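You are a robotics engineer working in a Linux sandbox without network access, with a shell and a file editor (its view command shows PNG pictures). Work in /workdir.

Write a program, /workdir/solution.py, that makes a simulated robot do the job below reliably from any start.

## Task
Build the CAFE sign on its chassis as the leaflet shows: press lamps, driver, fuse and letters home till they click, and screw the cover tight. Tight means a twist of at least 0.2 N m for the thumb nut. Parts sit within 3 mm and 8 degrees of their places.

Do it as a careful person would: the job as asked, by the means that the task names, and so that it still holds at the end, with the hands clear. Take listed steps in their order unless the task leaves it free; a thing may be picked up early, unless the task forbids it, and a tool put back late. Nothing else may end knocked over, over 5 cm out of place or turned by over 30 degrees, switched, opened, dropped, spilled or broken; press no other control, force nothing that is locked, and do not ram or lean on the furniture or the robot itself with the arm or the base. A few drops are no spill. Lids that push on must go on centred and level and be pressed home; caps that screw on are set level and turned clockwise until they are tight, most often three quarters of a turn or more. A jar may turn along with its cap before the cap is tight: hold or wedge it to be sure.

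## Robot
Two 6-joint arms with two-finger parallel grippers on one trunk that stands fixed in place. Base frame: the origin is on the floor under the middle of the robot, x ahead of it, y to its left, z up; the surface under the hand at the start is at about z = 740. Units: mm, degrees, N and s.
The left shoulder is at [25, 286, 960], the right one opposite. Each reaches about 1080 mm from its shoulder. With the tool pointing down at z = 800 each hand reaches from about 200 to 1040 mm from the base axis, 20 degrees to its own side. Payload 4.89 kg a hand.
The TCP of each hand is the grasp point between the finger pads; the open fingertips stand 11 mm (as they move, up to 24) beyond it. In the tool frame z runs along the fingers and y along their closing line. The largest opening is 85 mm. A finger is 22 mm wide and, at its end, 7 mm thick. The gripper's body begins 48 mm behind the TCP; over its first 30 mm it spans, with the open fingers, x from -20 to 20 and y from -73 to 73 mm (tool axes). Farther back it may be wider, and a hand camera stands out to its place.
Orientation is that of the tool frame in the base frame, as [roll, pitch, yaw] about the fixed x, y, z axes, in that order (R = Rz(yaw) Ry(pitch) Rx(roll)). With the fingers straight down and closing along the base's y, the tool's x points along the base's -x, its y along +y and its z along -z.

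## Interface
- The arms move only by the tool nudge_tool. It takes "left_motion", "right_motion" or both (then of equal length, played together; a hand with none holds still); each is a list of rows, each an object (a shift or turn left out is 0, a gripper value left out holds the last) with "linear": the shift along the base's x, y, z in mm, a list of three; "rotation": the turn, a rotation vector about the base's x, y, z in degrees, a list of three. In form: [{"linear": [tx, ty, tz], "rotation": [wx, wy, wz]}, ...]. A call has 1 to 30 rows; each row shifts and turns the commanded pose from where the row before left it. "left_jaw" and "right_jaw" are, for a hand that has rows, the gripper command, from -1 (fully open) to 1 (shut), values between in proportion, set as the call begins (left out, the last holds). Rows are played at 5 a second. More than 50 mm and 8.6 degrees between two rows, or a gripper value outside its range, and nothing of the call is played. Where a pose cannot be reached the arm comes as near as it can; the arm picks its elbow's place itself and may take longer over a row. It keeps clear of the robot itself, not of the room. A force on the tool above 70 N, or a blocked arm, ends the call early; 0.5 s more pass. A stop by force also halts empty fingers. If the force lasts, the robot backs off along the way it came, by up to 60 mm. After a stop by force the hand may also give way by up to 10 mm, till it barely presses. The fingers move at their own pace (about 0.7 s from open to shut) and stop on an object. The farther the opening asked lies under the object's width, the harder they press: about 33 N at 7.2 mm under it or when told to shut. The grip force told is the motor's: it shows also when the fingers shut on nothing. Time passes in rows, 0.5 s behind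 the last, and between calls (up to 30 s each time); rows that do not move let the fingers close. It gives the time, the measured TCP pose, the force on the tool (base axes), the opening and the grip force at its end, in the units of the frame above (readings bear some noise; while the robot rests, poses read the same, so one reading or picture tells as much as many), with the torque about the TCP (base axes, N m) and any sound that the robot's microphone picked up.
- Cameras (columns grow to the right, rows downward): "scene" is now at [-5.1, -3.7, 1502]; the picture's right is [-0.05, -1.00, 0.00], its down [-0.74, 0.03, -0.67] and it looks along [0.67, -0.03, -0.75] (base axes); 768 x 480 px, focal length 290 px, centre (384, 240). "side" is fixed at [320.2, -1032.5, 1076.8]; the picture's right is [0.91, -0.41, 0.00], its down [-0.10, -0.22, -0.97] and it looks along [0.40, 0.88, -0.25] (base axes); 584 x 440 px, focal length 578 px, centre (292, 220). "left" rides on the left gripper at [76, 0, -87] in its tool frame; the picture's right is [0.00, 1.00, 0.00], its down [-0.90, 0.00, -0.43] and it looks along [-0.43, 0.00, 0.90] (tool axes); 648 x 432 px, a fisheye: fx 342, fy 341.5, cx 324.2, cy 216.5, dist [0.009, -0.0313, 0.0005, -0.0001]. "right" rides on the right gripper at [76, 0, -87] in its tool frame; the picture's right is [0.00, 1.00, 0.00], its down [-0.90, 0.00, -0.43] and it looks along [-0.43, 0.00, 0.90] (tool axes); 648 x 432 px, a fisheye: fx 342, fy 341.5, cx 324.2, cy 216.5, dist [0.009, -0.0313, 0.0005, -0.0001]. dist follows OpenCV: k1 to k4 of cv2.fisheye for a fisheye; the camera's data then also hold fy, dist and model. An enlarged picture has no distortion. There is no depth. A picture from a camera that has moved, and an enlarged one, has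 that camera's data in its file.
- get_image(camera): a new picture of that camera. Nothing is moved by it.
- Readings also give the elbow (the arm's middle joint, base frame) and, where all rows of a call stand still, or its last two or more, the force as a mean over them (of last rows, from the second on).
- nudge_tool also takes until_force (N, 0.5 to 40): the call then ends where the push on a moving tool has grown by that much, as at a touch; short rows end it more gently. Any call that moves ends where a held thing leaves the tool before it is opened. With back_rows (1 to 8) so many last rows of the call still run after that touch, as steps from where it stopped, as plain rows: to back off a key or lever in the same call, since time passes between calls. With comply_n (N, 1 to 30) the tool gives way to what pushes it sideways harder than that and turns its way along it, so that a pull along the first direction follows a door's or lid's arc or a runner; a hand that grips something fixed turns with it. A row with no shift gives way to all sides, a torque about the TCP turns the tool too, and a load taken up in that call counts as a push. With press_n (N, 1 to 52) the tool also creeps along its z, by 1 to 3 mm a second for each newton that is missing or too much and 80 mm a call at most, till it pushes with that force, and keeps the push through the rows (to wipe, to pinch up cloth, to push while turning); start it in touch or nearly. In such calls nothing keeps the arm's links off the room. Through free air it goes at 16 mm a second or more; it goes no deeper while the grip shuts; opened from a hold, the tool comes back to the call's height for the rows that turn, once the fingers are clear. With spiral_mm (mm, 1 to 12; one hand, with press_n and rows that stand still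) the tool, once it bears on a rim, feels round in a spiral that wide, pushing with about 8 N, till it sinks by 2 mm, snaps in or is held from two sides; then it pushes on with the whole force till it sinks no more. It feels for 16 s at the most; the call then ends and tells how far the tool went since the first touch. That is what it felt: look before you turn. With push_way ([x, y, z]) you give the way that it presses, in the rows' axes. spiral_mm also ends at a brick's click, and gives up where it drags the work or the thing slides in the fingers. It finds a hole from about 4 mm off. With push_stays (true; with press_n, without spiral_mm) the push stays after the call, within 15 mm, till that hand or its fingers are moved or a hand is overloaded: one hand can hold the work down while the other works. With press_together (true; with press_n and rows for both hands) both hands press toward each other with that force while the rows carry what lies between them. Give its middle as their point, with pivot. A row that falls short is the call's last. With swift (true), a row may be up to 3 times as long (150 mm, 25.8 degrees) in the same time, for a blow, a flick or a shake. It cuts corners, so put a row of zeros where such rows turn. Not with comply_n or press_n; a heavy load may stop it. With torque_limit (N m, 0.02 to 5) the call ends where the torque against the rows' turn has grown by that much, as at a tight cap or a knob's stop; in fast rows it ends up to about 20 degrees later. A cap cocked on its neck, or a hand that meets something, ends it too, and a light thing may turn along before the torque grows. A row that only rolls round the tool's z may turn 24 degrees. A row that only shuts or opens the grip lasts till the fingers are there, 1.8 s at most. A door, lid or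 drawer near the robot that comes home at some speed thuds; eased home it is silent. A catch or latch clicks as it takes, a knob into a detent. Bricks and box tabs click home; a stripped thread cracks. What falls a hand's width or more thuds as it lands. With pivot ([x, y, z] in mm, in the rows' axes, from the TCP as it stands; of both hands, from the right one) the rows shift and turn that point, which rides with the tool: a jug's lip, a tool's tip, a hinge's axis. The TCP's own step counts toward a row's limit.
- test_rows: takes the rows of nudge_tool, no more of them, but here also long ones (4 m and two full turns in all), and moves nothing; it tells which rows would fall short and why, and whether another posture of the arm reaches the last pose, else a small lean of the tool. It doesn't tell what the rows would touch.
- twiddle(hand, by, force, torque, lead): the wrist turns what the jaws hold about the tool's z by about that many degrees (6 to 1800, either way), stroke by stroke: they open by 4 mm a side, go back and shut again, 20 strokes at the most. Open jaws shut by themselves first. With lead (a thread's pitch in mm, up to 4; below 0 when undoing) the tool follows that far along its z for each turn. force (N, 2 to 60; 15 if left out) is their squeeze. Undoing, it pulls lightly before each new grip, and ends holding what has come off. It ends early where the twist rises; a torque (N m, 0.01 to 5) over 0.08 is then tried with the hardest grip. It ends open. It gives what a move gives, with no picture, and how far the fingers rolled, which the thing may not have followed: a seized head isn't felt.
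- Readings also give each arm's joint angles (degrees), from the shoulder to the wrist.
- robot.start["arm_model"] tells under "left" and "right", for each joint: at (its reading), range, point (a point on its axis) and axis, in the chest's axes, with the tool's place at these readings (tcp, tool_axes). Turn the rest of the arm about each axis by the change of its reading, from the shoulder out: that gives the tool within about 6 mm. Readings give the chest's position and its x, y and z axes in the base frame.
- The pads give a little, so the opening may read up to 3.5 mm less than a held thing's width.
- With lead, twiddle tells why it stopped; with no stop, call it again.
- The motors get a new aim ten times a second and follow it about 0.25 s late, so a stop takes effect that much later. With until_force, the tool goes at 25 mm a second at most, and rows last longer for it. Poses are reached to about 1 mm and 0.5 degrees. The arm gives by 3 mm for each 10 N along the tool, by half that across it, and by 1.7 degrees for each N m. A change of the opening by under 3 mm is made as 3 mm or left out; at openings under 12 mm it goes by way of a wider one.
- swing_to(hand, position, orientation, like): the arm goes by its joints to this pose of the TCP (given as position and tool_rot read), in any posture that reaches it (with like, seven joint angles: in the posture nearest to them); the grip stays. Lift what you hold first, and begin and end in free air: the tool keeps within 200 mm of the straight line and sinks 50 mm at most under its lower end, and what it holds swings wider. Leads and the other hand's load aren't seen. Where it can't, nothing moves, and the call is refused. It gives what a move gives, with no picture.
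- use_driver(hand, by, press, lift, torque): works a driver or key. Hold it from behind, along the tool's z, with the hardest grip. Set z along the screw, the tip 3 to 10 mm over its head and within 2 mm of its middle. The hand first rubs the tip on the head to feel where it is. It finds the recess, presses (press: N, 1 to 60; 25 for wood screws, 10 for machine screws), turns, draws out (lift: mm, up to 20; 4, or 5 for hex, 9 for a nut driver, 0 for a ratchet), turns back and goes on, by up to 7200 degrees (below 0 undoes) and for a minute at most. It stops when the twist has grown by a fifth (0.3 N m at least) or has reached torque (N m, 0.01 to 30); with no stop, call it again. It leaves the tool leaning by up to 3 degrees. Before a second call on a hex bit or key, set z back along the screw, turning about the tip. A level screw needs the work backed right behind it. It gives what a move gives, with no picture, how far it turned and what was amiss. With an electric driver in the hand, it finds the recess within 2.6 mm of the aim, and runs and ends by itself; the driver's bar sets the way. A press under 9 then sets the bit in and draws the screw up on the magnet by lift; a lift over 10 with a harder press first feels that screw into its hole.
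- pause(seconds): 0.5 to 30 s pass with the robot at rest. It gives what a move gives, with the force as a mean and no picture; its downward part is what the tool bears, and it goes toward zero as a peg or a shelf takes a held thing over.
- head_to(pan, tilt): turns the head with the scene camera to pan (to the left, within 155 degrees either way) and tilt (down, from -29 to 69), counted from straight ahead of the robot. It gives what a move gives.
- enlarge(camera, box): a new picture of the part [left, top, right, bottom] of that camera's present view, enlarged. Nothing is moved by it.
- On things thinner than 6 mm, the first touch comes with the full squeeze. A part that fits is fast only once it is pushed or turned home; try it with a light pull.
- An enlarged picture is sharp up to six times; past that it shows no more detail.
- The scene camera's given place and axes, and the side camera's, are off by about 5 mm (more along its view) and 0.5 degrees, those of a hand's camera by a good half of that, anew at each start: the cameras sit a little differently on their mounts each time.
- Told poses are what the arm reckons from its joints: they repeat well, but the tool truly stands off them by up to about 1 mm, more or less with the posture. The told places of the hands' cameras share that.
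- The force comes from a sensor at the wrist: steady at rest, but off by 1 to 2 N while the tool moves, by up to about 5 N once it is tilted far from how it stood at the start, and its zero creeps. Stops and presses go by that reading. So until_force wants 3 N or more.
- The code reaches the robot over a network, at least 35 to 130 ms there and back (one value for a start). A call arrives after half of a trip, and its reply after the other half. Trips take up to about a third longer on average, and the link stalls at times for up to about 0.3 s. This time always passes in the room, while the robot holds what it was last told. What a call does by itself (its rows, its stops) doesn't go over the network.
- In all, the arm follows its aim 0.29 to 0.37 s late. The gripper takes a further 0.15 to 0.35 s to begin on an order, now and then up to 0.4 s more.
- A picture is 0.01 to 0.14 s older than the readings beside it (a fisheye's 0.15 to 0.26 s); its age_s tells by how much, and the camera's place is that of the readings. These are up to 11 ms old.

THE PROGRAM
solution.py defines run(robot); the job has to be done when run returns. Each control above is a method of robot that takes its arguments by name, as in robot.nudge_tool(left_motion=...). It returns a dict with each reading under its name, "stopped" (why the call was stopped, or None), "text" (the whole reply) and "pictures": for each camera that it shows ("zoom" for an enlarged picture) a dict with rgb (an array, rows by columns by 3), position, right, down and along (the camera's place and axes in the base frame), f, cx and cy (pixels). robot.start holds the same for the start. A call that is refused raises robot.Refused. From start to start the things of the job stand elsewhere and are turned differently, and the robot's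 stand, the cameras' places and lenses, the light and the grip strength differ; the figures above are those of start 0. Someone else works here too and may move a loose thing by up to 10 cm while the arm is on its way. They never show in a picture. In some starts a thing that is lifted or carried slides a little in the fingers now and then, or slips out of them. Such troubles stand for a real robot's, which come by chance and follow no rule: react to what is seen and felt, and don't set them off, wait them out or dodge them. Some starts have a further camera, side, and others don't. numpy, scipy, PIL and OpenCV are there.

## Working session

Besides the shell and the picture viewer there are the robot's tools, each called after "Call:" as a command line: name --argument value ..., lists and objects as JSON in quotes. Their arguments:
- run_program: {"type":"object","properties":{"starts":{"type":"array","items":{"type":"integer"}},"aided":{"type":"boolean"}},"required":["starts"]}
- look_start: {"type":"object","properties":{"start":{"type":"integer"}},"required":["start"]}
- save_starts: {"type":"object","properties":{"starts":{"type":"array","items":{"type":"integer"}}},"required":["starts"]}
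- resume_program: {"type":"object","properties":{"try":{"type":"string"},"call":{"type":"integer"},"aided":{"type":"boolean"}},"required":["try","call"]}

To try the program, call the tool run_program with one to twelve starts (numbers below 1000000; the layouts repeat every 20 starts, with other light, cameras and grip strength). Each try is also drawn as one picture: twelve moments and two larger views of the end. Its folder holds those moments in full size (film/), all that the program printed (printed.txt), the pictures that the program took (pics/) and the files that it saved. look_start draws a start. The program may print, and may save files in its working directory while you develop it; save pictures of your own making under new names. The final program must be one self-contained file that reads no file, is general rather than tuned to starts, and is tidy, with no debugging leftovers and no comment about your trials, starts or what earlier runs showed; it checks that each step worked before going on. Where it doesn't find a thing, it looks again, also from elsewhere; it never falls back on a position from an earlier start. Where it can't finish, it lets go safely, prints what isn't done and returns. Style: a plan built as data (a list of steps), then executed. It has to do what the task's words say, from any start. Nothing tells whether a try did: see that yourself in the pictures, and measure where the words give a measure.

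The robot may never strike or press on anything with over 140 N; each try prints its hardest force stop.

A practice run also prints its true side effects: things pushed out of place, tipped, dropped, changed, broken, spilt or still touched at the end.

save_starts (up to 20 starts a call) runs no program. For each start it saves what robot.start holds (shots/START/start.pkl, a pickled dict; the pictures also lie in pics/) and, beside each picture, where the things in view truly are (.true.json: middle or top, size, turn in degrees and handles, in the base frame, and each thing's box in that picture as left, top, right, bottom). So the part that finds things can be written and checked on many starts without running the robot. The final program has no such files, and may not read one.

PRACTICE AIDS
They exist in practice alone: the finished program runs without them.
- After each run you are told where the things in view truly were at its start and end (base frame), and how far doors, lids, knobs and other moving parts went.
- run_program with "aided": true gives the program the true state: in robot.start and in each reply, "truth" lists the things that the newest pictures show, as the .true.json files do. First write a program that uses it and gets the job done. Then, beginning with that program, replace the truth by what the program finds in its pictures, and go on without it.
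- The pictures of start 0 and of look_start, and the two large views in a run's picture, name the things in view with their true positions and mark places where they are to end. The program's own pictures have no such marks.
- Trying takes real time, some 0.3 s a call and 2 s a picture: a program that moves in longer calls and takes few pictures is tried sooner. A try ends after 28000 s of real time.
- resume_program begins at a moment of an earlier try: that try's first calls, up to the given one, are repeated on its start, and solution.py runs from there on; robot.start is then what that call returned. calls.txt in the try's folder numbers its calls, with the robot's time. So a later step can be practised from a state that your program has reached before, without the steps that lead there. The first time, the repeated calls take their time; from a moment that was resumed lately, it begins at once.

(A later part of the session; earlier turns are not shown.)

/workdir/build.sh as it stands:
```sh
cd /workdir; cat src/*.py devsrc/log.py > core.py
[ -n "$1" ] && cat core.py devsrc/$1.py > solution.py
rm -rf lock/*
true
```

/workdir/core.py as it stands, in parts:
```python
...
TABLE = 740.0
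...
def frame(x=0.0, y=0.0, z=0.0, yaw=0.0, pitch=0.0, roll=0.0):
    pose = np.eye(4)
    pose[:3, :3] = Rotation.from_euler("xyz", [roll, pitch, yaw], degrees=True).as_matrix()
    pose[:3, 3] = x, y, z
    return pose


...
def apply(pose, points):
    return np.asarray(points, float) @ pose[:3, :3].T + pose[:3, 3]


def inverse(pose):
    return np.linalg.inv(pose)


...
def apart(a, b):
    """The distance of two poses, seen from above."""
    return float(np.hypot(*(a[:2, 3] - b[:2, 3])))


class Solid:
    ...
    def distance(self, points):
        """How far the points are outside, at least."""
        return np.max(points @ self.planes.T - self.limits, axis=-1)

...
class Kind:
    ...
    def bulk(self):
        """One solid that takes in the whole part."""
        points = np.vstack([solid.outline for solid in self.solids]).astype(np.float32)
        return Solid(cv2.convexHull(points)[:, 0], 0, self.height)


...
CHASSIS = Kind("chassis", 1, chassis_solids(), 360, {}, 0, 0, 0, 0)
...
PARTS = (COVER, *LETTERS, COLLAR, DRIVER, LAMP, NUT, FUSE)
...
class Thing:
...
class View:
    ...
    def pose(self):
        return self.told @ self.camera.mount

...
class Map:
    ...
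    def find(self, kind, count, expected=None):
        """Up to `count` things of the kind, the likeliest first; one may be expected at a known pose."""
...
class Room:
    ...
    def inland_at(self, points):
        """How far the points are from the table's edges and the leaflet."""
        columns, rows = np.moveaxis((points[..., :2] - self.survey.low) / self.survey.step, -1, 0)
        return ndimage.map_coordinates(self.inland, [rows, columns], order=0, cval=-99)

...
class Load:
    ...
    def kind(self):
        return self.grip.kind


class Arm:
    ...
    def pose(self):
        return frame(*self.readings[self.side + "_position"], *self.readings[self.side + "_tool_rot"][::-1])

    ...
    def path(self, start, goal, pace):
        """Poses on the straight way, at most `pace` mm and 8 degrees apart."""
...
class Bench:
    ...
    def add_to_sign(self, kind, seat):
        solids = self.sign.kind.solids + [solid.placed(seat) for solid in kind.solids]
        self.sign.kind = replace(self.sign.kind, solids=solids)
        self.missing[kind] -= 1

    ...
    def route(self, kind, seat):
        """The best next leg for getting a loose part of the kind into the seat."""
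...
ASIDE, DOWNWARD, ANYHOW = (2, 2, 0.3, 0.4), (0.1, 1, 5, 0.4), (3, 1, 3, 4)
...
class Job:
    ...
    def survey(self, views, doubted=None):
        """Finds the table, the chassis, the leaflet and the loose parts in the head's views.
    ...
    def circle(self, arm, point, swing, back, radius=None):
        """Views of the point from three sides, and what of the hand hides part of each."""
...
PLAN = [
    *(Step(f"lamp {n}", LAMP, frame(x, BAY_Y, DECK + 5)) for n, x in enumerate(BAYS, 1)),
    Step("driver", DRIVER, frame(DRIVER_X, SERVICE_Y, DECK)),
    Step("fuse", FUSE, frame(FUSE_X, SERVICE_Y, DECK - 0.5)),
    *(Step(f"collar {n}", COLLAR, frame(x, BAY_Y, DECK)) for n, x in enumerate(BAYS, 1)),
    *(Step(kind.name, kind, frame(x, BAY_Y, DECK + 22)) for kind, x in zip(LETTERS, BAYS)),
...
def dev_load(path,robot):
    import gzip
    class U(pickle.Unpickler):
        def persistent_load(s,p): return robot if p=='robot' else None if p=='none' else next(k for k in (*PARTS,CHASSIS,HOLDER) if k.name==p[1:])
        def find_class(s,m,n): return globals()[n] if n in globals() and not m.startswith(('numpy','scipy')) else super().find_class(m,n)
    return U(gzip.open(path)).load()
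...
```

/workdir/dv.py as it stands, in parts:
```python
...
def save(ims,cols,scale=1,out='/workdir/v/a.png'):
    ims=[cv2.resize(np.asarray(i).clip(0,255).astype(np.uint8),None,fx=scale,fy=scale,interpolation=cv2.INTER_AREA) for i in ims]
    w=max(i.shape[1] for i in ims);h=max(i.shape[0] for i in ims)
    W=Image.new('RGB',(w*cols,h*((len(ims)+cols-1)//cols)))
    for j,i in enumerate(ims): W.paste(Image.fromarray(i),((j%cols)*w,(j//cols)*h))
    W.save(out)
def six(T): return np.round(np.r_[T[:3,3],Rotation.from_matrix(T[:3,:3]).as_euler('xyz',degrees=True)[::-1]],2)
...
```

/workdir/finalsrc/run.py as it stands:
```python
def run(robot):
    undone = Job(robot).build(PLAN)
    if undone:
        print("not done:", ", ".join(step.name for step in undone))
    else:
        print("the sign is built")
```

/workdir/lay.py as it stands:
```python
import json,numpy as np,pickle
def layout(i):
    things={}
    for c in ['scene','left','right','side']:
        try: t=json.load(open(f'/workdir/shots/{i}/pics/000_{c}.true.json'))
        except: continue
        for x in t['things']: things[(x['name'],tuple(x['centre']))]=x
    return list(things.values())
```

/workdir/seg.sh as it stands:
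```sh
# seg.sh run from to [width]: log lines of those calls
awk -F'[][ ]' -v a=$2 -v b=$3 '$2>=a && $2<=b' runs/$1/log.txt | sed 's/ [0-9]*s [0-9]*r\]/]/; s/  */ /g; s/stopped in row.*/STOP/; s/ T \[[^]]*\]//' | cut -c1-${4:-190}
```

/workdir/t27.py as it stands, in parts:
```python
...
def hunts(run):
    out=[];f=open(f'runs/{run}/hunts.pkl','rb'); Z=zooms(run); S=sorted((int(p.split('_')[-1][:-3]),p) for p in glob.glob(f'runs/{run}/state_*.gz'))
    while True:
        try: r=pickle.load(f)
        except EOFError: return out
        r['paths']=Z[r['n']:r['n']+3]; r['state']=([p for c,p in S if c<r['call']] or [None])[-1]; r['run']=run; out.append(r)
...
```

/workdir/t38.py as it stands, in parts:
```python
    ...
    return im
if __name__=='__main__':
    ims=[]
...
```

```bash
cd /workdir && cat > t47.py <<'EOF'
from dv import *
import os
def first_state(run): return min(glob.glob(f'runs/{run}/state_*.gz'),key=lambda p:int(p.split('_')[-1][:-3]))
RUNS={}
for p in sorted(glob.glob('runs/019_*')+glob.glob('runs/023_*')): RUNS[int(p[-3:])%20]=os.path.basename(p)
def bench(l):
    return dev_load(first_state(RUNS[l]),None).bench
def gap(a,b):
    pa=apply(inverse(b.pose)@a.pose,a.kind.bulk.corners); pb=apply(inverse(a.pose)@b.pose,b.kind.bulk.corners); pa[:,2]=5; pb[:,2]=5
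    return min(b.kind.bulk.distance(pa).min(),a.kind.bulk.distance(pb).min())
if __name__=='__main__':
    P=[]
    for l in sorted(RUNS):
        b=bench(l); T=b.loose
        g=min(gap(a,c) for i,a in enumerate(T) for c in T[:i]); gs=min(gap(a,Thing(CHASSIS,b.sign.pose)) for a in T)
        xy=np.array([t.pose[:2,3] for t in T]); P.append(xy)
        print(l,len(T),'sign',six(b.sign.pose)[[0,1,3]].round(),'gap %.0f sign %.0f'%(g,gs),'x',xy[:,0].min().round(),xy[:,0].max().round(),'y',xy[:,1].min().round(),xy[:,1].max().round(),'wall',b.room.wall,'inland',min(b.room.inland_at(t.pose[None,:3,3])[0] for t in T).round(),'leaf',[six(p)[[0,1,3]].round() for _,p in b.room.leaflet])
    im=np.full((700,1500,3),255,np.uint8)
    for x,y in np.vstack(P): cv2.circle(im,(int(750-y),int(1150-x)),3,(200,0,0),-1)
    for x in range(500,1150,100): cv2.line(im,(0,1150-x),(1500,1150-x),(0,0,0),1); cv2.putText(im,str(x),(0,1150-x),0,.5,(0,0,0))
    for y in range(-700,701,100): cv2.line(im,(750-y,0),(750-y,700),(0,0,0),1); cv2.putText(im,str(y),(750-y,690),0,.5,(0,0,0))
    save([im],1,.7)
EOF
python3 t47.py | sed 's/  */ /g; s/array//'
```

```text
0 16 sign [ 744. -123. -92.] gap 23 sign 32 x 542.0 888.0 y -592.0 370.0 wall 570.0 inland 52.0 leaf [([954., -28., 3.])]
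1 16 sign [824. -50. 116.] gap 17 sign 50 x 583.0 923.0 y -462.0 426.0 wall 622.0 inland 44.0 leaf [([1033., -77., 1.])]
2 16 sign [ 787. -104. -91.] gap 25 sign 24 x 630.0 1030.0 y -518.0 290.0 wall 574.0 inland 61.0 leaf [([1021., -78., -2.])]
3 16 sign [815. 2. -83.] gap 19 sign 30 x 559.0 983.0 y -470.0 407.0 wall 678.0 inland 74.0 leaf [([ 972., -101., 3.])]
4 16 sign [776. 89. -80.] gap 23 sign 18 x 540.0 893.0 y -334.0 559.0 wall 770.0 inland 50.0 leaf [([932., -28., 6.])]
5 16 sign [745. 1. -90.] gap 15 sign 16 x 539.0 1003.0 y -455.0 406.0 wall 672.0 inland 50.0 leaf [([968., 16., -2.])]
6 16 sign [842. -7. -83.] gap 24 sign 5 x 621.0 988.0 y -374.0 515.0 wall 720.0 inland 32.0 leaf [([1038., 110., 3.])]
7 16 sign [772. 85. -55.] gap 23 sign 16 x 558.0 910.0 y -396.0 412.0 wall 716.0 inland 64.0 leaf [([969., 60., -1.])]
8 16 sign [748. -66. -91.] gap 20 sign 18 x 536.0 863.0 y -539.0 255.0 wall 566.0 inland 44.0 leaf [([ 926., -108., 0.])]
9 16 sign [863. 133. 80.] gap 28 sign 20 x 589.0 1010.0 y -364.0 482.0 wall 766.0 inland 60.0 leaf [([1022., 172., -1.])]
10 16 sign [745. 100. -90.] gap 25 sign 27 x 589.0 935.0 y -262.0 562.0 wall 764.0 inland 58.0 leaf [([978., 76., 2.])]
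11 16 sign [747. 23. -91.] gap 28 sign 24 x 523.0 924.0 y -341.0 447.0 wall 680.0 inland 32.0 leaf [([959., -34., -9.])]
12 16 sign [763. -27. -89.] gap 31 sign 26 x 559.0 949.0 y -481.0 359.0 wall 620.0 inland 68.0 leaf [([ 958., -124., -3.])]
13 16 sign [707. 80. -72.] gap 33 sign 52 x 547.0 943.0 y -363.0 518.0 wall 764.0 inland 62.0 leaf [([949., 61., -8.])]
14 16 sign [795. 50. -90.] gap 20 sign 38 x 629.0 965.0 y -395.0 487.0 wall 722.0 inland 64.0 leaf [([1016., 134., 4.])]
15 16 sign [801. -51. -84.] gap 20 sign 36 x 539.0 908.0 y -485.0 389.0 wall 634.0 inland 60.0 leaf [([958., 36., -6.])]
16 16 sign [741. -1. -92.] gap 15 sign 23 x 540.0 869.0 y -445.0 385.0 wall 668.0 inland 46.0 leaf [([972., 44., 1.])]
17 16 sign [738. -34. -97.] gap 38 sign 28 x 553.0 995.0 y -500.0 432.0 wall 672.0 inland 66.0 leaf [([941., -43., -4.])]
18 16 sign [ 769. -147. 83.] gap 18 sign 30 x 583.0 962.0 y -508.0 366.0 wall 570.0 inland 40.0 leaf [([ 999., -119., 3.])]
19 16 sign [ 720. -122. -100.] gap 30 sign 36 x 541.0 891.0 y -485.0 314.0 wall 576.0 inland 50.0 leaf [([ 955., -146., 3.])]
```

View /workdir/v/a.png

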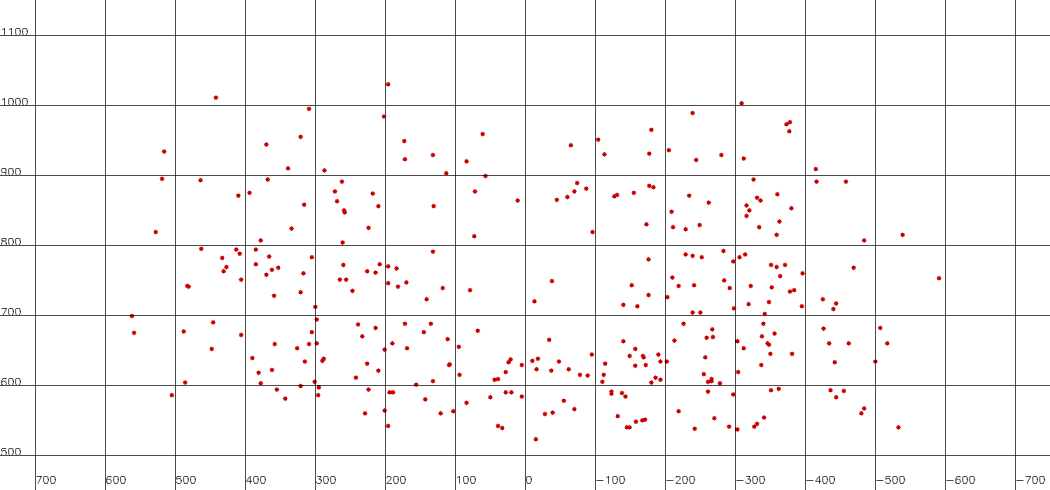

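```bash
cd /workdir && cat > t48.py <<'EOF'
from t47 import *
from multiprocessing import Pool
B={l:bench(l) for l in RUNS}
def front(b): g=b.room.survey.grid; return np.percentile(g[b.room.inland>0][:,0],0.5)
POOL=np.vstack([np.array([t.pose[:2,3] for t in b.loose])-[front(b),b.room.wall] for b in B.values()])
def make(seed):
    rng=np.random.default_rng(seed); b=bench(seed%20); b.sign.kind=CHASSIS; b.missing={k:k.count for k in PARTS}; b.loose=[]; f=front(b)
    for k in PARTS:
        for _ in range(k.count):
            while True:
                t=Thing(k,frame(*(POOL[rng.integers(len(POOL))]+[f,b.room.wall]+rng.uniform(-25,25,2)),TABLE,rng.uniform(0,360)))
                if b.room.inland_at(apply(t.pose,k.bulk.corners)).min()<20: continue
                if any(s.distance(apply(inverse(p)@t.pose,k.bulk.corners)).min()<10 for s,p in b.room.leaflet): continue
                if all(apart(t.pose,o.pose)>k.radius+o.kind.radius+10 for o in b.loose) and gap(t,Thing(CHASSIS,b.sign.pose))>18: break
            b.loose.append(t)
    return b
def one(seed):
    b=make(seed); out=[]; legs=0
    for step in PLAN:
        try:
            for i in range(8):
                r=b.route(step.kind,step.seat); legs+=1
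                if r.seats: b.loose.remove(r.thing); break
                r.thing.pose=r.goal
            else: out.append(step.name+' loops')
        except Trouble as e:
            out.append(f'{step.name}: {e} '+str([six(t.pose)[[0,1,3]].round().tolist() for t in b.loose if t.kind is step.kind]))
            b.loose.remove(next(t for t in b.loose if t.kind is step.kind))
        b.add_to_sign(step.kind,step.seat)
    return seed,legs,out
if __name__=='__main__':
    R=Pool(2).map(one,range(int(sys.argv[1]),int(sys.argv[2])),1)
    print('legs',np.mean([r[1] for r in R]),'fail',sum(bool(r[2]) for r in R),'of',len(R))
    for r in R:
        if r[2]: print(r[0],r[2])
EOF
time python3 t48.py 0 60
```

```text
legs 19.083333333333332 fail 2 of 60
6 ['nut 2: no hand can take the nut [[983.0, -11.0, -22.0]]']
46 ['letter F: no hand can take the letter F [[988.0, 57.0, 179.0]]']
real	2m34.575s
user	5m0.348s
sys	0m3.271s
```

```bash
cd /workdir
sed -i 's/Pool(2)/Pool(1)/' t48.py; cp core.py /tmp/core_syn.py; (nice -n 19 python3 t48.py 60 360 > /tmp/syn.txt 2>&1 &); sh build.sh full
```

```text
(no output)
```

Call:
run_program --starts '[806,809,807,800,802,803,805,808,812,817,818,819]'

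```text
start 806: the program ran to its end; ended at 1041 s after 446 calls; force stops 0; side effects: none; picture: runs/024_start806/film.png
truly, at the start (base frame, mm): sign chassis middle [880.0, 15.0, 772.0], turned -82.0 degrees; driver cover middle [622.0, 363.0, 754.0], turned 87.0 degrees; letter collar middle [934.0, 514.0, 754.0], turned -78.0 degrees; letter collar middle [763.0, 431.0, 754.0], turned 71.0 degrees; letter collar middle [654.0, 95.0, 754.0], turned 89.0 degrees; letter collar middle [659.0, 190.0, 754.0], turned -108.0 degrees; lamp module middle [712.0, 300.0, 748.0], turned 30.0 degrees; letter face middle [892.0, -328.0, 750.0], turned -38.0 degrees; lamp module middle [748.0, -38.0, 748.0], turned 77.0 degrees; letter face middle [712.0, -161.0, 750.0], turned 85.0 degrees; lamp module middle [738.0, 118.0, 748.0], turned -169.0 degrees; letter face middle [741.0, -323.0, 750.0], turned 90.0 degrees; lamp module middle [687.0, -25.0, 748.0], turned -46.0 degrees; letter face middle [987.0, -241.0, 750.0], turned 85.0 degrees; lamp driver middle [702.0, -240.0, 749.0], turned 129.0 degrees; fuse cartridge middle [972.0, -376.0, 751.0], turned 41.0 degrees
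truly, at the end (base frame, mm): sign chassis middle [842.0, -8.0, 772.0], turned -83.0 degrees; driver cover middle [801.0, -13.0, 776.0], turned -84.0 degrees; letter collar middle [861.0, 103.0, 776.0], turned -174.0 degrees; letter collar middle [885.0, -111.0, 776.0], turned 96.0 degrees; letter collar middle [877.0, -40.0, 776.0], turned -173.0 degrees; letter collar middle [869.0, 31.0, 776.0], turned -174.0 degrees; lamp module middle [869.0, 32.0, 775.0], turned -84.0 degrees; letter face middle [860.0, 103.0, 794.0], turned -84.0 degrees; lamp module middle [885.0, -112.0, 775.0], turned 96.0 degrees; letter face middle [869.0, 31.0, 794.0], turned -84.0 degrees; lamp module middle [877.0, -40.0, 775.0], turned -84.0 degrees; letter face middle [877.0, -40.0, 794.0], turned -84.0 degrees; lamp module middle [861.0, 103.0, 775.0], turned -83.0 degrees; letter face middle [885.0, -112.0, 794.0], turned -84.0 degrees; lamp driver middle [799.0, 3.0, 772.0], turned -84.0 degrees; fuse cartridge middle [804.0, -41.0, 773.0], turned 17.0 degrees
left []
1041.2 1885

start 809: the program ran to its end; ended at 988 s after 429 calls; force stops 0; side effects: none; picture: runs/024_start809/film.png
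truly, at the start (base frame, mm): sign chassis middle [881.0, 128.0, 772.0], turned 77.0 degrees; driver cover middle [743.0, 484.0, 754.0], turned -18.0 degrees; letter collar middle [894.0, 368.0, 754.0], turned 161.0 degrees; letter collar middle [687.0, 172.0, 754.0], turned 66.0 degrees; letter collar middle [1012.0, 442.0, 754.0], turned -104.0 degrees; letter collar middle [596.0, 296.0, 754.0], turned 160.0 degrees; lamp module middle [589.0, 195.0, 748.0], turned 101.0 degrees; letter face middle [872.0, -156.0, 750.0], turned -7.0 degrees; lamp module middle [766.0, 363.0, 748.0], turned 111.0 degrees; letter face middle [718.0, -14.0, 750.0], turned 11.0 degrees; lamp module middle [681.0, 56.0, 748.0], turned -96.0 degrees; letter face middle [613.0, -78.0, 750.0], turned 113.0 degrees; lamp module middle [735.0, 247.0, 748.0], turned -167.0 degrees; letter face middle [713.0, -140.0, 750.0], turned 154.0 degrees; lamp driver middle [735.0, 79.0, 749.0], turned 123.0 degrees; fuse cartridge middle [777.0, -177.0, 751.0], turned -38.0 degrees
truly, at the end (base frame, mm): sign chassis middle [863.0, 134.0, 772.0], turned 82.0 degrees; driver cover middle [904.0, 127.0, 776.0], turned -99.0 degrees; letter collar middle [838.0, 173.0, 776.0], turned -98.0 degrees; letter collar middle [816.0, 31.0, 776.0], turned 81.0 degrees; letter collar middle [848.0, 245.0, 776.0], turned -8.0 degrees; letter collar middle [827.0, 102.0, 776.0], turned 82.0 degrees; lamp module middle [827.0, 102.0, 775.0], turned 82.0 degrees; letter face middle [816.0, 31.0, 794.0], turned 81.0 degrees; lamp module middle [838.0, 174.0, 775.0], turned -99.0 degrees; letter face middle [827.0, 102.0, 794.0], turned 82.0 degrees; lamp module middle [848.0, 245.0, 775.0], turned 82.0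 degrees; letter face middle [837.0, 174.0, 794.0], turned 82.0 degrees; lamp module middle [817.0, 31.0, 775.0], turned 82.0 degrees; letter face middle [848.0, 245.0, 794.0], turned 82.0 degrees; lamp driver middle [901.0, 112.0, 772.0], turned 82.0 degrees; fuse cartridge middle [908.0, 156.0, 773.0], turned -76.0 degrees
left []
987.7 1910

start 807: the program ran to its end; ended at 933 s after 413 calls; force stops 0; side effects: none; picture: runs/024_start807/film.png
truly, at the start (base frame, mm): sign chassis middle [782.0, 71.0, 772.0], turned -52.0 degrees; driver cover middle [583.0, 296.0, 754.0], turned -81.0 degrees; letter collar middle [669.0, 407.0, 754.0], turned 8.0 degrees; letter collar middle [731.0, 321.0, 754.0], turned -87.0 degrees; letter collar middle [792.0, 414.0, 754.0], turned -95.0 degrees; letter collar middle [909.0, 340.0, 754.0], turned -95.0 degrees; lamp module middle [598.0, 156.0, 748.0], turned -138.0 degrees; letter face middle [638.0, -172.0, 750.0], turned -173.0 degrees; lamp module middle [560.0, -222.0, 748.0], turned -26.0 degrees; letter face middle [784.0, -243.0, 750.0], turned 141.0 degrees; lamp module middle [569.0, 60.0, 748.0], turned -15.0 degrees; letter face middle [556.0, -30.0, 750.0], turned 56.0 degrees; lamp module middle [702.0, -253.0, 748.0], turned -47.0 degrees; letter face middle [758.0, -400.0, 750.0], turned -8.0 degrees; lamp driver middle [741.0, -155.0, 749.0], turned 86.0 degrees; fuse cartridge middle [849.0, -324.0, 751.0], turned 179.0 degrees
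truly, at the end (base frame, mm): sign chassis middle [773.0, 86.0, 772.0], turned -54.0 degrees; driver cover middle [740.0, 62.0, 776.0], turned -54.0 degrees; letter collar middle [778.0, 133.0, 776.0], turned -54.0 degrees; letter collar middle [735.0, 192.0, 776.0], turned -144.0 degrees; letter collar middle [862.0, 16.0, 776.0], turned -145.0 degrees; letter collar middle [820.0, 75.0, 776.0], turned -144.0 degrees; lamp module middle [820.0, 75.0, 775.0], turned 127.0 degrees; letter face middle [736.0, 192.0, 794.0], turned -55.0 degrees; lamp module middle [778.0, 134.0, 775.0], turned -54.0 degrees; letter face middle [778.0, 133.0, 794.0], turned -54.0 degrees; lamp module middle [736.0, 192.0, 775.0], turned -54.0 degrees; letter face middle [820.0, 75.0, 794.0], turned -54.0 degrees; lamp module middle [862.0, 17.0, 775.0], turned -54.0 degrees; letter face middle [862.0, 16.0, 794.0], turned -55.0 degrees; lamp driver middle [731.0, 75.0, 772.0], turned -54.0 degrees; fuse cartridge middle [757.0, 39.0, 773.0], turned 125.0 degrees
left []
933.1 1775

start 800: the program ran to its end; ended at 916 s after 414 calls; force stops 0; side effects: none; picture: runs/024_start800/film.png
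truly, at the start (base frame, mm): sign chassis middle [744.0, -122.0, 772.0], turned -92.0 degrees; driver cover middle [788.0, 132.0, 754.0], turned -64.0 degrees; letter collar middle [657.0, 307.0, 754.0], turned -15.0 degrees; letter collar middle [754.0, 369.0, 754.0], turned -148.0 degrees; letter collar middle [619.0, 208.0, 754.0], turned -118.0 degrees; letter collar middle [843.0, 258.0, 754.0], turned 18.0 degrees; lamp module middle [589.0, 18.0, 748.0], turned 128.0 degrees; letter face middle [814.0, -357.0, 750.0], turned -50.0 degrees; lamp module middle [618.0, -274.0, 748.0], turned 163.0 degrees; letter face middle [754.0, -588.0, 750.0], turned 8.0 degrees; lamp module middle [541.0, 194.0, 748.0], turned 112.0 degrees; letter face middle [724.0, -424.0, 750.0], turned -84.0 degrees; lamp module middle [671.0, -338.0, 748.0], turned 38.0 degrees; letter face middle [557.0, -134.0, 750.0], turned -34.0 degrees; lamp driver middle [664.0, 109.0, 749.0], turned -31.0 degrees; fuse cartridge middle [662.0, -433.0, 751.0], turned 66.0 degrees
truly, at the end (base frame, mm): sign chassis middle [742.0, -121.0, 772.0], turned -92.0 degrees; driver cover middle [702.0, -120.0, 776.0], turned -92.0 degrees; letter collar middle [777.0, -14.0, 776.0], turned -92.0 degrees; letter collar middle [770.0, -230.0, 776.0], turned -92.0 degrees; letter collar middle [773.0, -158.0, 776.0], turned -92.0 degrees; letter collar middle [775.0, -86.0, 776.0], turned -92.0 degrees; lamp module middle [775.0, -86.0, 775.0], turned 88.0 degrees; letter face middle [777.0, -14.0, 794.0], turned -92.0 degrees; lamp module middle [777.0, -14.0, 775.0], turned -92.0 degrees; letter face middle [775.0, -86.0, 794.0], turned -92.0 degrees; lamp module middle [770.0, -230.0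, 775.0], turned 88.0 degrees; letter face middle [772.0, -158.0, 794.0], turned -92.0 degrees; lamp module middle [773.0, -158.0, 775.0], turned 88.0 degrees; letter face middle [770.0, -230.0, 794.0], turned -92.0 degrees; lamp driver middle [702.0, -104.0, 772.0], turned -92.0 degrees; fuse cartridge middle [700.0, -149.0, 773.0], turned 155.0 degrees
trouble: the fingers missed the fuse
left []
916.1 1845

start 802: the program ran to its end; ended at 949 s after 443 calls; force stops 0; side effects: none; picture: runs/024_start802/film.png
truly, at the start (base frame, mm): sign chassis middle [788.0, -105.0, 772.0], turned -90.0 degrees; driver cover middle [825.0, 221.0, 754.0], turned -87.0 degrees; letter collar middle [748.0, 193.0, 754.0], turned -174.0 degrees; letter collar middle [928.0, 129.0, 754.0], turned 22.0 degrees; letter collar middle [1028.0, 192.0, 754.0], turned 6.0 degrees; letter collar middle [638.0, 288.0, 754.0], turned 19.0 degrees; lamp module middle [678.0, 144.0, 748.0], turned 73.0 degrees; letter face middle [927.0, -114.0, 750.0], turned -130.0 degrees; lamp module middle [617.0, -39.0, 748.0], turned -26.0 degrees; letter face middle [969.0, -377.0, 750.0], turned 180.0 degrees; lamp module middle [680.0, 67.0, 748.0], turned 105.0 degrees; letter face middle [734.0, -381.0, 750.0], turned -15.0 degrees; lamp module middle [657.0, -347.0, 748.0], turned 11.0 degrees; letter face middle [849.0, -379.0, 750.0], turned 111.0 degrees; lamp driver middle [631.0, -113.0, 749.0], turned -28.0 degrees; fuse cartridge middle [666.0, -35.0, 751.0], turned -112.0 degrees
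truly, at the end (base frame, mm): sign chassis middle [787.0, -104.0, 772.0], turned -91.0 degrees; driver cover middle [747.0, -104.0, 776.0], turned -90.0 degrees; letter collar middle [820.0, 4.0, 776.0], turned 89.0 degrees; letter collar middle [818.0, -140.0, 776.0], turned 89.0 degrees; letter collar middle [817.0, -212.0, 776.0], turned 89.0 degrees; letter collar middle [819.0, -68.0, 776.0], turned -91.0 degrees; lamp module middle [818.0, -140.0, 775.0], turned 89.0 degrees; letter face middle [820.0, 4.0, 794.0], turned -91.0 degrees; lamp module middle [820.0, 4.0, 775.0], turned -90.0 degrees; letter face middle [819.0, -68.0, 794.0], turned -91.0 degrees; lamp module middle [817.0, -212.0, 775.0], turned 89.0 degrees; letter face middle [818.0, -140.0, 794.0], turned -91.0 degrees; lamp module middle [819.0, -68.0, 775.0], turned 89.0 degrees; letter face middle [817.0, -212.0, 794.0], turned -91.0 degrees; lamp driver middle [747.0, -87.0, 772.0], turned -91.0 degrees; fuse cartridge middle [746.0, -132.0, 773.0], turned -172.0 degrees
trouble: the fingers missed the lamp
left []
949.4 1917

start 803: the program ran to its end; ended at 955 s after 423 calls; force stops 0; side effects: none; picture: runs/024_start803/film.png
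truly, at the start (base frame, mm): sign chassis middle [816.0, 1.0, 772.0], turned -84.0 degrees; driver cover middle [641.0, 285.0, 754.0], turned -32.0 degrees; letter collar middle [982.0, 198.0, 754.0], turned -146.0 degrees; letter collar middle [790.0, 403.0, 754.0], turned 44.0 degrees; letter collar middle [763.0, 211.0, 754.0], turned -92.0 degrees; letter collar middle [850.0, 255.0, 754.0], turned 52.0 degrees; lamp module middle [664.0, 3.0, 748.0], turned 163.0 degrees; letter face middle [829.0, -248.0, 750.0], turned -138.0 degrees; lamp module middle [691.0, 133.0, 748.0], turned 94.0 degrees; letter face middle [665.0, -140.0, 750.0], turned 180.0 degrees; lamp module middle [622.0, 377.0, 748.0], turned -61.0 degrees; letter face middle [595.0, -259.0, 750.0], turned 1.0 degrees; lamp module middle [654.0, 199.0, 748.0], turned -156.0 degrees; letter face middle [769.0, -357.0, 750.0], turned -73.0 degrees; lamp driver middle [564.0, 120.0, 749.0], turned 41.0 degrees; fuse cartridge middle [769.0, -467.0, 751.0], turned -177.0 degrees
truly, at the end (base frame, mm): sign chassis middle [814.0, 2.0, 772.0], turned -84.0 degrees; driver cover middle [773.0, -2.0, 776.0], turned -84.0 degrees; letter collar middle [856.0, -102.0, 776.0], turned -84.0 degrees; letter collar middle [834.0, 112.0, 776.0], turned -84.0 degrees; letter collar middle [849.0, -31.0, 776.0], turned 6.0 degrees; letter collar middle [842.0, 41.0, 776.0], turned 6.0 degrees; lamp module middle [834.0, 112.0, 775.0], turned 96.0 degrees; letter face middle [834.0, 112.0, 794.0], turned -84.0 degrees; lamp module middle [849.0, -31.0, 775.0], turned 96.0 degrees; letter face middle [841.0, 41.0, 794.0], turned -84.0 degrees; lamp module middle [857.0, -102.0, 775.0], turned -84.0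 degrees; letter face middle [849.0, -31.0, 794.0], turned -84.0 degrees; lamp module middle [842.0, 41.0, 775.0], turned 96.0 degrees; letter face middle [857.0, -103.0, 794.0], turned -84.0 degrees; lamp driver middle [772.0, 13.0, 772.0], turned -84.0 degrees; fuse cartridge middle [777.0, -32.0, 773.0], turned -81.0 degrees
left []
954.5 1792

start 805: the program ran to its end; ended at 881 s after 387 calls; force stops 0; side effects: none; picture: runs/024_start805/film.png
truly, at the start (base frame, mm): sign chassis middle [745.0, 0.0, 772.0], turned -90.0 degrees; driver cover middle [952.0, 319.0, 754.0], turned -94.0 degrees; letter collar middle [651.0, 324.0, 754.0], turned -103.0 degrees; letter collar middle [748.0, 403.0, 754.0], turned -21.0 degrees; letter collar middle [680.0, 213.0, 754.0], turned -55.0 degrees; letter collar middle [563.0, 200.0, 754.0], turned 174.0 degrees; lamp module middle [642.0, -150.0, 748.0], turned 49.0 degrees; letter face middle [870.0, -132.0, 750.0], turned -36.0 degrees; lamp module middle [867.0, -61.0, 748.0], turned 103.0 degrees; letter face middle [614.0, 92.0, 750.0], turned 91.0 degrees; lamp module middle [597.0, -72.0, 748.0], turned -150.0 degrees; letter face middle [710.0, -298.0, 750.0], turned 8.0 degrees; lamp module middle [635.0, -11.0, 748.0], turned -120.0 degrees; letter face middle [1001.0, -308.0, 750.0], turned -145.0 degrees; lamp driver middle [783.0, -306.0, 749.0], turned -87.0 degrees; fuse cartridge middle [540.0, -146.0, 751.0], turned -92.0 degrees
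truly, at the end (base frame, mm): sign chassis middle [743.0, 1.0, 772.0], turned -90.0 degrees; driver cover middle [702.0, 2.0, 776.0], turned 90.0 degrees; letter collar middle [774.0, 37.0, 776.0], turned 180.0 degrees; letter collar middle [774.0, -35.0, 776.0], turned -90.0 degrees; letter collar middle [774.0, -107.0, 776.0], turned 0.0 degrees; letter collar middle [775.0, 109.0, 776.0], turned 90.0 degrees; lamp module middle [774.0, -107.0, 775.0], turned 90.0 degrees; letter face middle [774.0, 109.0, 794.0], turned -90.0 degrees; lamp module middle [774.0, 37.0, 775.0], turned 90.0 degrees; letter face middle [774.0, 37.0, 794.0], turned -90.0 degrees; lamp module middle [775.0, 109.0, 775.0], turned 90.0 degrees; letter face middle [774.0, -35.0, 794.0], turned -90.0 degrees; lamp module middle [774.0, -35.0, 775.0], turned -90.0 degrees; letter face middle [774.0, -107.0, 794.0], turned -90.0 degrees; lamp driver middle [702.0, 17.0, 772.0], turned -90.0 degrees; fuse cartridge middle [702.0, -28.0, 773.0], turned -152.0 degrees
trouble: the fingers missed the lamp
left []
881.0 1843

start 808: the program ran to its end; ended at 918 s after 388 calls; force stops 0; side effects: none; picture: runs/024_start808/film.png
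truly, at the start (base frame, mm): sign chassis middle [748.0, -66.0, 772.0], turned -91.0 degrees; driver cover middle [593.0, 225.0, 754.0], turned -128.0 degrees; letter collar middle [856.0, 211.0, 754.0], turned 46.0 degrees; letter collar middle [862.0, 11.0, 754.0], turned -89.0 degrees; letter collar middle [751.0, 256.0, 754.0], turned 49.0 degrees; letter collar middle [746.0, 171.0, 754.0], turned -2.0 degrees; lamp module middle [883.0, -140.0, 748.0], turned 27.0 degrees; letter face middle [592.0, -437.0, 750.0], turned 81.0 degrees; lamp module middle [663.0, -304.0, 748.0], turned 127.0 degrees; letter face middle [610.0, -187.0, 750.0], turned 40.0 degrees; lamp module middle [583.0, 4.0, 748.0], turned -3.0 degrees; letter face middle [813.0, -538.0, 750.0], turned 40.0 degrees; lamp module middle [566.0, -71.0, 748.0], turned -96.0 degrees; letter face middle [679.0, -426.0, 750.0], turned -97.0 degrees; lamp driver middle [785.0, -314.0, 749.0], turned -169.0 degrees; fuse cartridge middle [540.0, -534.0, 751.0], turned 109.0 degrees
truly, at the end (base frame, mm): sign chassis middle [747.0, -65.0, 772.0], turned -91.0 degrees; driver cover middle [706.0, -64.0, 776.0], turned -91.0 degrees; letter collar middle [780.0, 42.0, 776.0], turned -1.0 degrees; letter collar middle [777.0, -173.0, 776.0], turned -1.0 degrees; letter collar middle [779.0, -30.0, 776.0], turned -1.0 degrees; letter collar middle [778.0, -101.0, 776.0], turned -91.0 degrees; lamp module middle [779.0, -29.0, 775.0], turned 90.0 degrees; letter face middle [780.0, 43.0, 794.0], turned -91.0 degrees; lamp module middle [778.0, -101.0, 775.0], turned -91.0 degrees; letter face middle [779.0, -29.0, 794.0], turned -91.0 degrees; lamp module middle [780.0, 43.0, 775.0], turned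 89.0 degrees; letter face middle [778.0, -101.0, 794.0], turned -91.0 degrees; lamp module middle [777.0, -173.0, 775.0], turned -91.0 degrees; letter face middle [776.0, -173.0, 794.0], turned -91.0 degrees; lamp driver middle [706.0, -48.0, 772.0], turned -91.0 degrees; fuse cartridge middle [706.0, -93.0, 773.0], turned -132.0 degrees
trouble: the fingers missed the lamp
left []
917.5 1883

start 812: the program ran to its end; ended at 917 s after 393 calls; force stops 0; side effects: none; picture: runs/024_start812/film.png
truly, at the start (base frame, mm): sign chassis middle [763.0, -28.0, 772.0], turned -89.0 degrees; driver cover middle [578.0, 143.0, 754.0], turned -100.0 degrees; letter collar middle [725.0, 359.0, 754.0], turned -55.0 degrees; letter collar middle [621.0, -16.0, 754.0], turned -32.0 degrees; letter collar middle [768.0, 196.0, 754.0], turned 163.0 degrees; letter collar middle [899.0, 57.0, 754.0], turned 87.0 degrees; lamp module middle [949.0, 174.0, 748.0], turned -150.0 degrees; letter face middle [560.0, -481.0, 750.0], turned 13.0 degrees; lamp module middle [597.0, 321.0, 748.0], turned -144.0 degrees; letter face middle [710.0, -441.0, 750.0], turned -144.0 degrees; lamp module middle [604.0, -110.0, 748.0], turned 154.0 degrees; letter face middle [660.0, -346.0, 750.0], turned 96.0 degrees; lamp module middle [540.0, -119.0, 748.0], turned 131.0 degrees; letter face middle [751.0, -284.0, 750.0], turned -74.0 degrees; lamp driver middle [634.0, -202.0, 749.0], turned 160.0 degrees; fuse cartridge middle [869.0, -331.0, 751.0], turned 28.0 degrees
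truly, at the end (base frame, mm): sign chassis middle [762.0, -27.0, 772.0], turned -89.0 degrees; driver cover middle [720.0, -28.0, 776.0], turned -89.0 degrees; letter collar middle [793.0, -63.0, 776.0], turned -179.0 degrees; letter collar middle [792.0, 81.0, 776.0], turned -89.0 degrees; letter collar middle [793.0, 9.0, 776.0], turned 91.0 degrees; letter collar middle [794.0, -135.0, 776.0], turned -179.0 degrees; lamp module middle [794.0, -135.0, 775.0], turned -90.0 degrees; letter face middle [791.0, 81.0, 794.0], turned -89.0 degrees; lamp module middle [793.0, -63.0, 775.0], turned 91.0 degrees; letter face middle [792.0, 9.0, 794.0], turned -90.0 degrees; lamp module middle [793.0, 9.0, 775.0], turned 91.0 degrees; letter face middle [793.0, -63.0, 794.0], turned -89.0 degrees; lamp module middle [792.0, 81.0, 775.0], turned 91.0 degrees; letter face middle [794.0, -135.0, 794.0], turned -89.0 degrees; lamp driver middle [720.0, -12.0, 772.0], turned -89.0 degrees; fuse cartridge middle [721.0, -57.0, 773.0], turned 119.0 degrees
left []
916.5 1807

start 817: the program ran to its end; ended at 921 s after 412 calls; force stops 0; side effects: none; picture: runs/024_start817/film.png
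truly, at the start (base frame, mm): sign chassis middle [738.0, -35.0, 772.0], turned -98.0 degrees; driver cover middle [581.0, 341.0, 754.0], turned -54.0 degrees; letter collar middle [760.0, 315.0, 754.0], turned 93.0 degrees; letter collar middle [781.0, 431.0, 754.0], turned -139.0 degrees; letter collar middle [993.0, 307.0, 754.0], turned 167.0 degrees; letter collar middle [773.0, 206.0, 754.0], turned -65.0 degrees; lamp module middle [608.0, 43.0, 748.0], turned 68.0 degrees; letter face middle [734.0, -377.0, 750.0], turned -59.0 degrees; lamp module middle [591.0, 187.0, 748.0], turned 160.0 degrees; letter face middle [635.0, -499.0, 750.0], turned 147.0 degrees; lamp module middle [864.0, -45.0, 748.0], turned -164.0 degrees; letter face middle [585.0, -143.0, 750.0], turned 105.0 degrees; lamp module middle [544.0, 43.0, 748.0], turned 151.0 degrees; letter face middle [860.0, -262.0, 750.0], turned 99.0 degrees; lamp driver middle [555.0, -341.0, 749.0], turned -109.0 degrees; fuse cartridge middle [783.0, -253.0, 751.0], turned 31.0 degrees
truly, at the end (base frame, mm): sign chassis middle [735.0, -34.0, 772.0], turned -98.0 degrees; driver cover middle [694.0, -29.0, 776.0], turned -98.0 degrees; letter collar middle [781.0, 68.0, 776.0], turned -8.0 degrees; letter collar middle [771.0, -3.0, 776.0], turned 82.0 degrees; letter collar middle [752.0, -146.0, 776.0], turned 172.0 degrees; letter collar middle [762.0, -74.0, 776.0], turned 172.0 degrees; lamp module middle [771.0, -3.0, 775.0], turned 82.0 degrees; letter face middle [780.0, 68.0, 794.0], turned -98.0 degrees; lamp module middle [762.0, -74.0, 775.0], turned 82.0 degrees; letter face middle [771.0, -3.0, 794.0], turned -98.0 degrees; lamp module middle [752.0, -146.0, 775.0], turned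 -98.0 degrees; letter face middle [761.0, -74.0, 794.0], turned -97.0 degrees; lamp module middle [781.0, 68.0, 775.0], turned 83.0 degrees; letter face middle [752.0, -146.0, 794.0], turned -98.0 degrees; lamp driver middle [697.0, -13.0, 772.0], turned -98.0 degrees; fuse cartridge middle [691.0, -58.0, 773.0], turned 113.0 degrees
trouble: the fingers missed the lamp
left []
921.0 1818

start 818: the program ran to its end; ended at 859 s after 392 calls; force stops 0; side effects: none; picture: runs/024_start818/film.png
truly, at the start (base frame, mm): sign chassis middle [768.0, -148.0, 772.0], turned 84.0 degrees; driver cover middle [634.0, 19.0, 754.0], turned 90.0 degrees; letter collar middle [738.0, 180.0, 754.0], turned -124.0 degrees; letter collar middle [901.0, 112.0, 754.0], turned 44.0 degrees; letter collar middle [780.0, 365.0, 754.0], turned 48.0 degrees; letter collar middle [811.0, 71.0, 754.0], turned -150.0 degrees; lamp module middle [608.0, 240.0, 748.0], turned -85.0 degrees; letter face middle [931.0, -178.0, 750.0], turned 154.0 degrees; lamp module middle [642.0, 180.0, 748.0], turned -179.0 degrees; letter face middle [963.0, -377.0, 750.0], turned 105.0 degrees; lamp module middle [950.0, -104.0, 748.0], turned 47.0 degrees; letter face middle [603.0, -181.0, 750.0], turned -141.0 degrees; lamp module middle [922.0, -245.0, 748.0], turned 0.0 degrees; letter face middle [582.0, -445.0, 750.0], turned 103.0 degrees; lamp driver middle [682.0, -507.0, 749.0], turned 158.0 degrees; fuse cartridge middle [614.0, -256.0, 751.0], turned -142.0 degrees
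truly, at the end (base frame, mm): sign chassis middle [769.0, -148.0, 772.0], turned 84.0 degrees; driver cover middle [810.0, -153.0, 776.0], turned 83.0 degrees; letter collar middle [734.0, -180.0, 776.0], turned 173.0 degrees; letter collar middle [750.0, -37.0, 776.0], turned -6.0 degrees; letter collar middle [742.0, -108.0, 776.0], turned -96.0 degrees; letter collar middle [726.0, -252.0, 776.0], turned -97.0 degrees; lamp module middle [734.0, -180.0, 775.0], turned -96.0 degrees; letter face middle [726.0, -252.0, 794.0], turned 83.0 degrees; lamp module middle [726.0, -252.0, 775.0], turned -97.0 degrees; letter face middle [734.0, -180.0, 794.0], turned 83.0 degrees; lamp module middle [750.0, -37.0, 775.0], turned 83.0 degrees; letter face middle [742.0, -109.0, 794.0], turned 84.0 degrees; lamp module middle [742.0, -109.0, 775.0], turned -96.0 degrees; letter face middle [750.0, -37.0, 794.0], turned 84.0 degrees; lamp driver middle [808.0, -168.0, 772.0], turned 83.0 degrees; fuse cartridge middle [813.0, -124.0, 773.0], turned -29.0 degrees
left []
859.1 1822

start 819: the program ran to its end; ended at 874 s after 385 calls; force stops 0; side effects: none; picture: runs/024_start819/film.png
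truly, at the start (base frame, mm): sign chassis middle [719.0, -123.0, 772.0], turned -100.0 degrees; driver cover middle [635.0, 312.0, 754.0], turned -160.0 degrees; letter collar middle [629.0, 107.0, 754.0], turned 93.0 degrees; letter collar middle [723.0, 139.0, 754.0], turned -1.0 degrees; letter collar middle [874.0, 69.0, 754.0], turned -155.0 degrees; letter collar middle [543.0, 39.0, 754.0], turned -73.0 degrees; lamp module middle [879.0, -89.0, 748.0], turned 65.0 degrees; letter face middle [881.0, -178.0, 750.0], turned 81.0 degrees; lamp module middle [803.0, 257.0, 748.0], turned 2.0 degrees; letter face middle [886.0, -458.0, 750.0], turned 73.0 degrees; lamp module middle [541.0, -327.0, 748.0], turned 77.0 degrees; letter face middle [870.0, -360.0, 750.0], turned -11.0 degrees; lamp module middle [541.0, -122.0, 748.0], turned -10.0 degrees; letter face middle [632.0, -442.0, 750.0], turned -164.0 degrees; lamp driver middle [717.0, -348.0, 749.0], turned 85.0 degrees; fuse cartridge middle [591.0, -123.0, 751.0], turned -24.0 degrees
truly, at the end (base frame, mm): sign chassis middle [716.0, -122.0, 772.0], turned -101.0 degrees; driver cover middle [676.0, -115.0, 776.0], turned 80.0 degrees; letter collar middle [754.0, -93.0, 776.0], turned 169.0 degrees; letter collar middle [741.0, -163.0, 776.0], turned 80.0 degrees; letter collar middle [727.0, -234.0, 776.0], turned -101.0 degrees; letter collar middle [766.0, -22.0, 776.0], turned -11.0 degrees; lamp module middle [740.0, -163.0, 775.0], turned 80.0 degrees; letter face middle [766.0, -22.0, 794.0], turned -101.0 degrees; lamp module middle [754.0, -92.0, 775.0], turned -100.0 degrees; letter face middle [753.0, -92.0, 794.0], turned -101.0 degrees; lamp module middle [727.0, -234.0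, 775.0], turned 79.0 degrees; letter face middle [740.0, -163.0, 794.0], turned -100.0 degrees; lamp module middle [767.0, -22.0, 775.0], turned 79.0 degrees; letter face middle [727.0, -234.0, 794.0], turned -101.0 degrees; lamp driver middle [679.0, -99.0, 772.0], turned -101.0 degrees; fuse cartridge middle [671.0, -143.0, 773.0], turned -95.0 degrees
left []
874.3 1794
```

```bash
cd /workdir; for s in 800 802 805 808 817; do c=$(grep TROUBLE runs/024_start$s/log.txt | head -1 | sed 's/^\[\([0-9]*\) .*/\1/'); echo == $s $c; sh seg.sh 024_start$s $((c-6)) $((c+12)) 150 | grep "spotted\|route\|TROUBLE\|t_jaw': 1.0"; done; grep -c "slid?" runs/024*/log.txt | tr '\n' ' '; cat /tmp/syn.txt
```

```text
== 800 142
[138] spotted fuse [([662.83, -432.98, 740.0, -0.0, 0.0, 0.0], 0.81)] expected [661.88, -435.92, 740.0, -0.0, 0.0, 0.0]
[141] . r 1 [0.0, 0.0, 0.0] {'t_jaw': 1.0} -> [663.0, -433.0, 775.3] [179.6, -0.2, -180.0] F [0.3, -0.3, 0.9] w 0.0 
[142] TROUBLE the fingers missed the fuse 
[148] fuse route right 0 0 [631.18, -378.3, 740.0, -0.0, 0.0, 0.0] True [29.0, -41.3, 21.5, 180.0, 0.0, 0.0] 5.3
[150] spotted fuse [([632.03, -375.51, 740.0, -0.0, 0.0, 0.0], 0.83)] expected [631.18, -378.3, 740.0, -0.0, 0.0, 0.0]
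[153] . r 1 [0.0, 0.0, 0.0] {'t_jaw': 1.0} -> [632.3, -375.9, 774.8] [179.6, -0.1, -179.9] F [0.3, -0.2, 0.7] w 13.9 
== 802 53
[49] spotted lamp [([657.9, -345.94, 740.0, 11.55, 0.0, 0.0], 0.78)] expected [657.19, -348.21, 740.0, 11.36, 0.0, 0.0]
[52] . r 1 [0.0, 0.0, 0.0] {'t_jaw': 1.0} -> [657.6, -345.8, 766.2] [-179.9, 0.0, -168.0] F [0.4, -0.1, 0.1] w 0.0 
[53] TROUBLE the fingers missed the lamp 
[59] lamp 2 route right 0 0 [616.41, -438.31, 740.0, 11.98, 0.0, 0.0] True [-36.0, 31.0, 27.0, 180.0, 0.0, 0.0] 3.0
[61] spotted lamp [([617.0, -436.15, 740.0, 12.23, 0.0, 0.0], 0.78)] expected [616.41, -438.31, 740.0, 11.98, 0.0, 0.0]
[64] . r 1 [0.0, 0.0, 0.0] {'t_jaw': 1.0} -> [616.9, -436.1, 766.9] [-180.0, 0.0, -167.6] F [0.2, -0.2, 0.5] w 24.0 
== 805 70
[64] lamp 3 route right 0 0 [636.28, -11.97, 740.0, 60.73, 0.0, 0.0] True [36.0, 31.0, 27.0, 180.0, 0.0, 0.0] 4.9
[66] spotted lamp [([634.19, -12.37, 740.0, 60.13, 0.0, 0.0], 0.79)] expected [636.28, -11.97, 740.0, 60.73, 0.0, 0.0]
[69] . r 1 [0.0, 0.0, 0.0] {'t_jaw': 1.0} -> [634.3, -12.3, 766.8] [179.9, 0.2, -120.0] F [-0.3, 0.1, 0.7] w 0.0 
[70] TROUBLE the fingers missed the lamp 
[76] lamp 3 route right 0 0 [540.95, -20.84, 740.0, 48.69, 0.0, 0.0] True [36.0, 31.0, 27.0, 180.0, 0.0, 0.0] 3.0
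[78] spotted lamp [([539.31, -17.31, 740.0, 48.77, 0.0, 0.0], 0.82)] expected [540.95, -20.84, 740.0, 48.69, 0.0, 0.0]
[81] . r 1 [0.0, 0.0, 0.0] {'t_jaw': 1.0} -> [539.5, -17.2, 767.3] [180.0, -0.2, -131.0] F [-0.3, -0.3, 0.2] w 24.0 
== 808 32
[26] lamp 1 route right 0 0 [881.62, -138.26, 740.0, 28.09, 0.0, 0.0] True [-108.0, 31.0, 27.0, 180.0, 0.0, 0.0] 2.9
[28] spotted lamp [([882.9, -140.64, 740.0, 27.53, 0.0, 0.0], 0.79)] expected [881.62, -138.26, 740.0, 28.09, 0.0, 0.0]
[31] . r 1 [0.0, 0.0, 0.0] {'t_jaw': 1.0} -> [883.0, -140.6, 766.7] [179.6, 0.0, -152.5] F [-0.1, 0.5, 0.2] w 0.0 
[32] TROUBLE the fingers missed the lamp 
[38] lamp 1 route right 0 0 [584.63, 1.76, 740.0, -1.81, 0.0, 0.0] True [-108.0, 31.0, 27.0, 180.0, 0.0, 0.0] 2.9
[40] spotted lamp [([583.6, 4.4, 740.0, -2.16, 0.0, 0.0], 0.74)] expected [584.63, 1.76, 740.0, -1.81, 0.0, 0.0]
[43] . r 1 [0.0, 0.0, 0.0] {'t_jaw': 1.0} -> [583.6, 4.8, 766.6] [180.0, -0.4, 177.9] F [-0.1, 0.4, 0.8] w 24.0 
== 817 92
[88] spotted lamp [([864.8, -44.13, 740.0, 15.5, 0.0, 0.0], 0.8)] expected [863.28, -45.3, 740.0, 14.75, 0.0, 0.0]
[91] . r 1 [0.0, 0.0, 0.0] {'t_jaw': 1.0} -> [865.0, -43.4, 766.6] [-179.9, -0.2, -164.5] F [-0.3, 0.0, 0.3] w 0.0 
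[92] TROUBLE the fingers missed the lamp 
[98] lamp 4 route left 0 -10 [885.39, 20.43, 740.0, 6.44, 0.0, 0.0] False [610.0, 16.0, 740.0, 0.0, 0.0, 0.0] 7.5
[100] spotted lamp [([886.32, 20.59, 740.0, 7.31, 0.0, 0.0], 0.81)] expected [885.39, 20.43, 740.0, 6.44, 0.0, 0.0]
[103] . l 1 [0.0, 0.0, 0.0] {'t_jaw': 1.0} -> [883.5, 20.3, 768.1] [179.7, 10.1, -172.7] F [0.1, 0.4, 0.5] w 24.0 
runs/024_start800/log.txt:2 runs/024_start802/log.txt:0 runs/024_start803/log.txt:0 runs/024_start805/log.txt:1 runs/024_start806/log.txt:0 runs/024_start807/log.txt:0 runs/024_start808/log.txt:0 runs/024_start809/log.txt:0 runs/024_start812/log.txt:3 runs/024_start817/log.txt:0 runs/024_start818/log.txt:2 runs/024_start819/log.txt:1 legs 19.3 fail 3 of 300
237 ['lamp 4: no hand can take the lamp [[998.0, -310.0, -82.0]]']
286 ['driver: no hand can take the driver [[995.0, 58.0, 81.0]]']
346 ['collar 4: no hand can take the collar [[1125.0, -260.0, -66.0]]']
```

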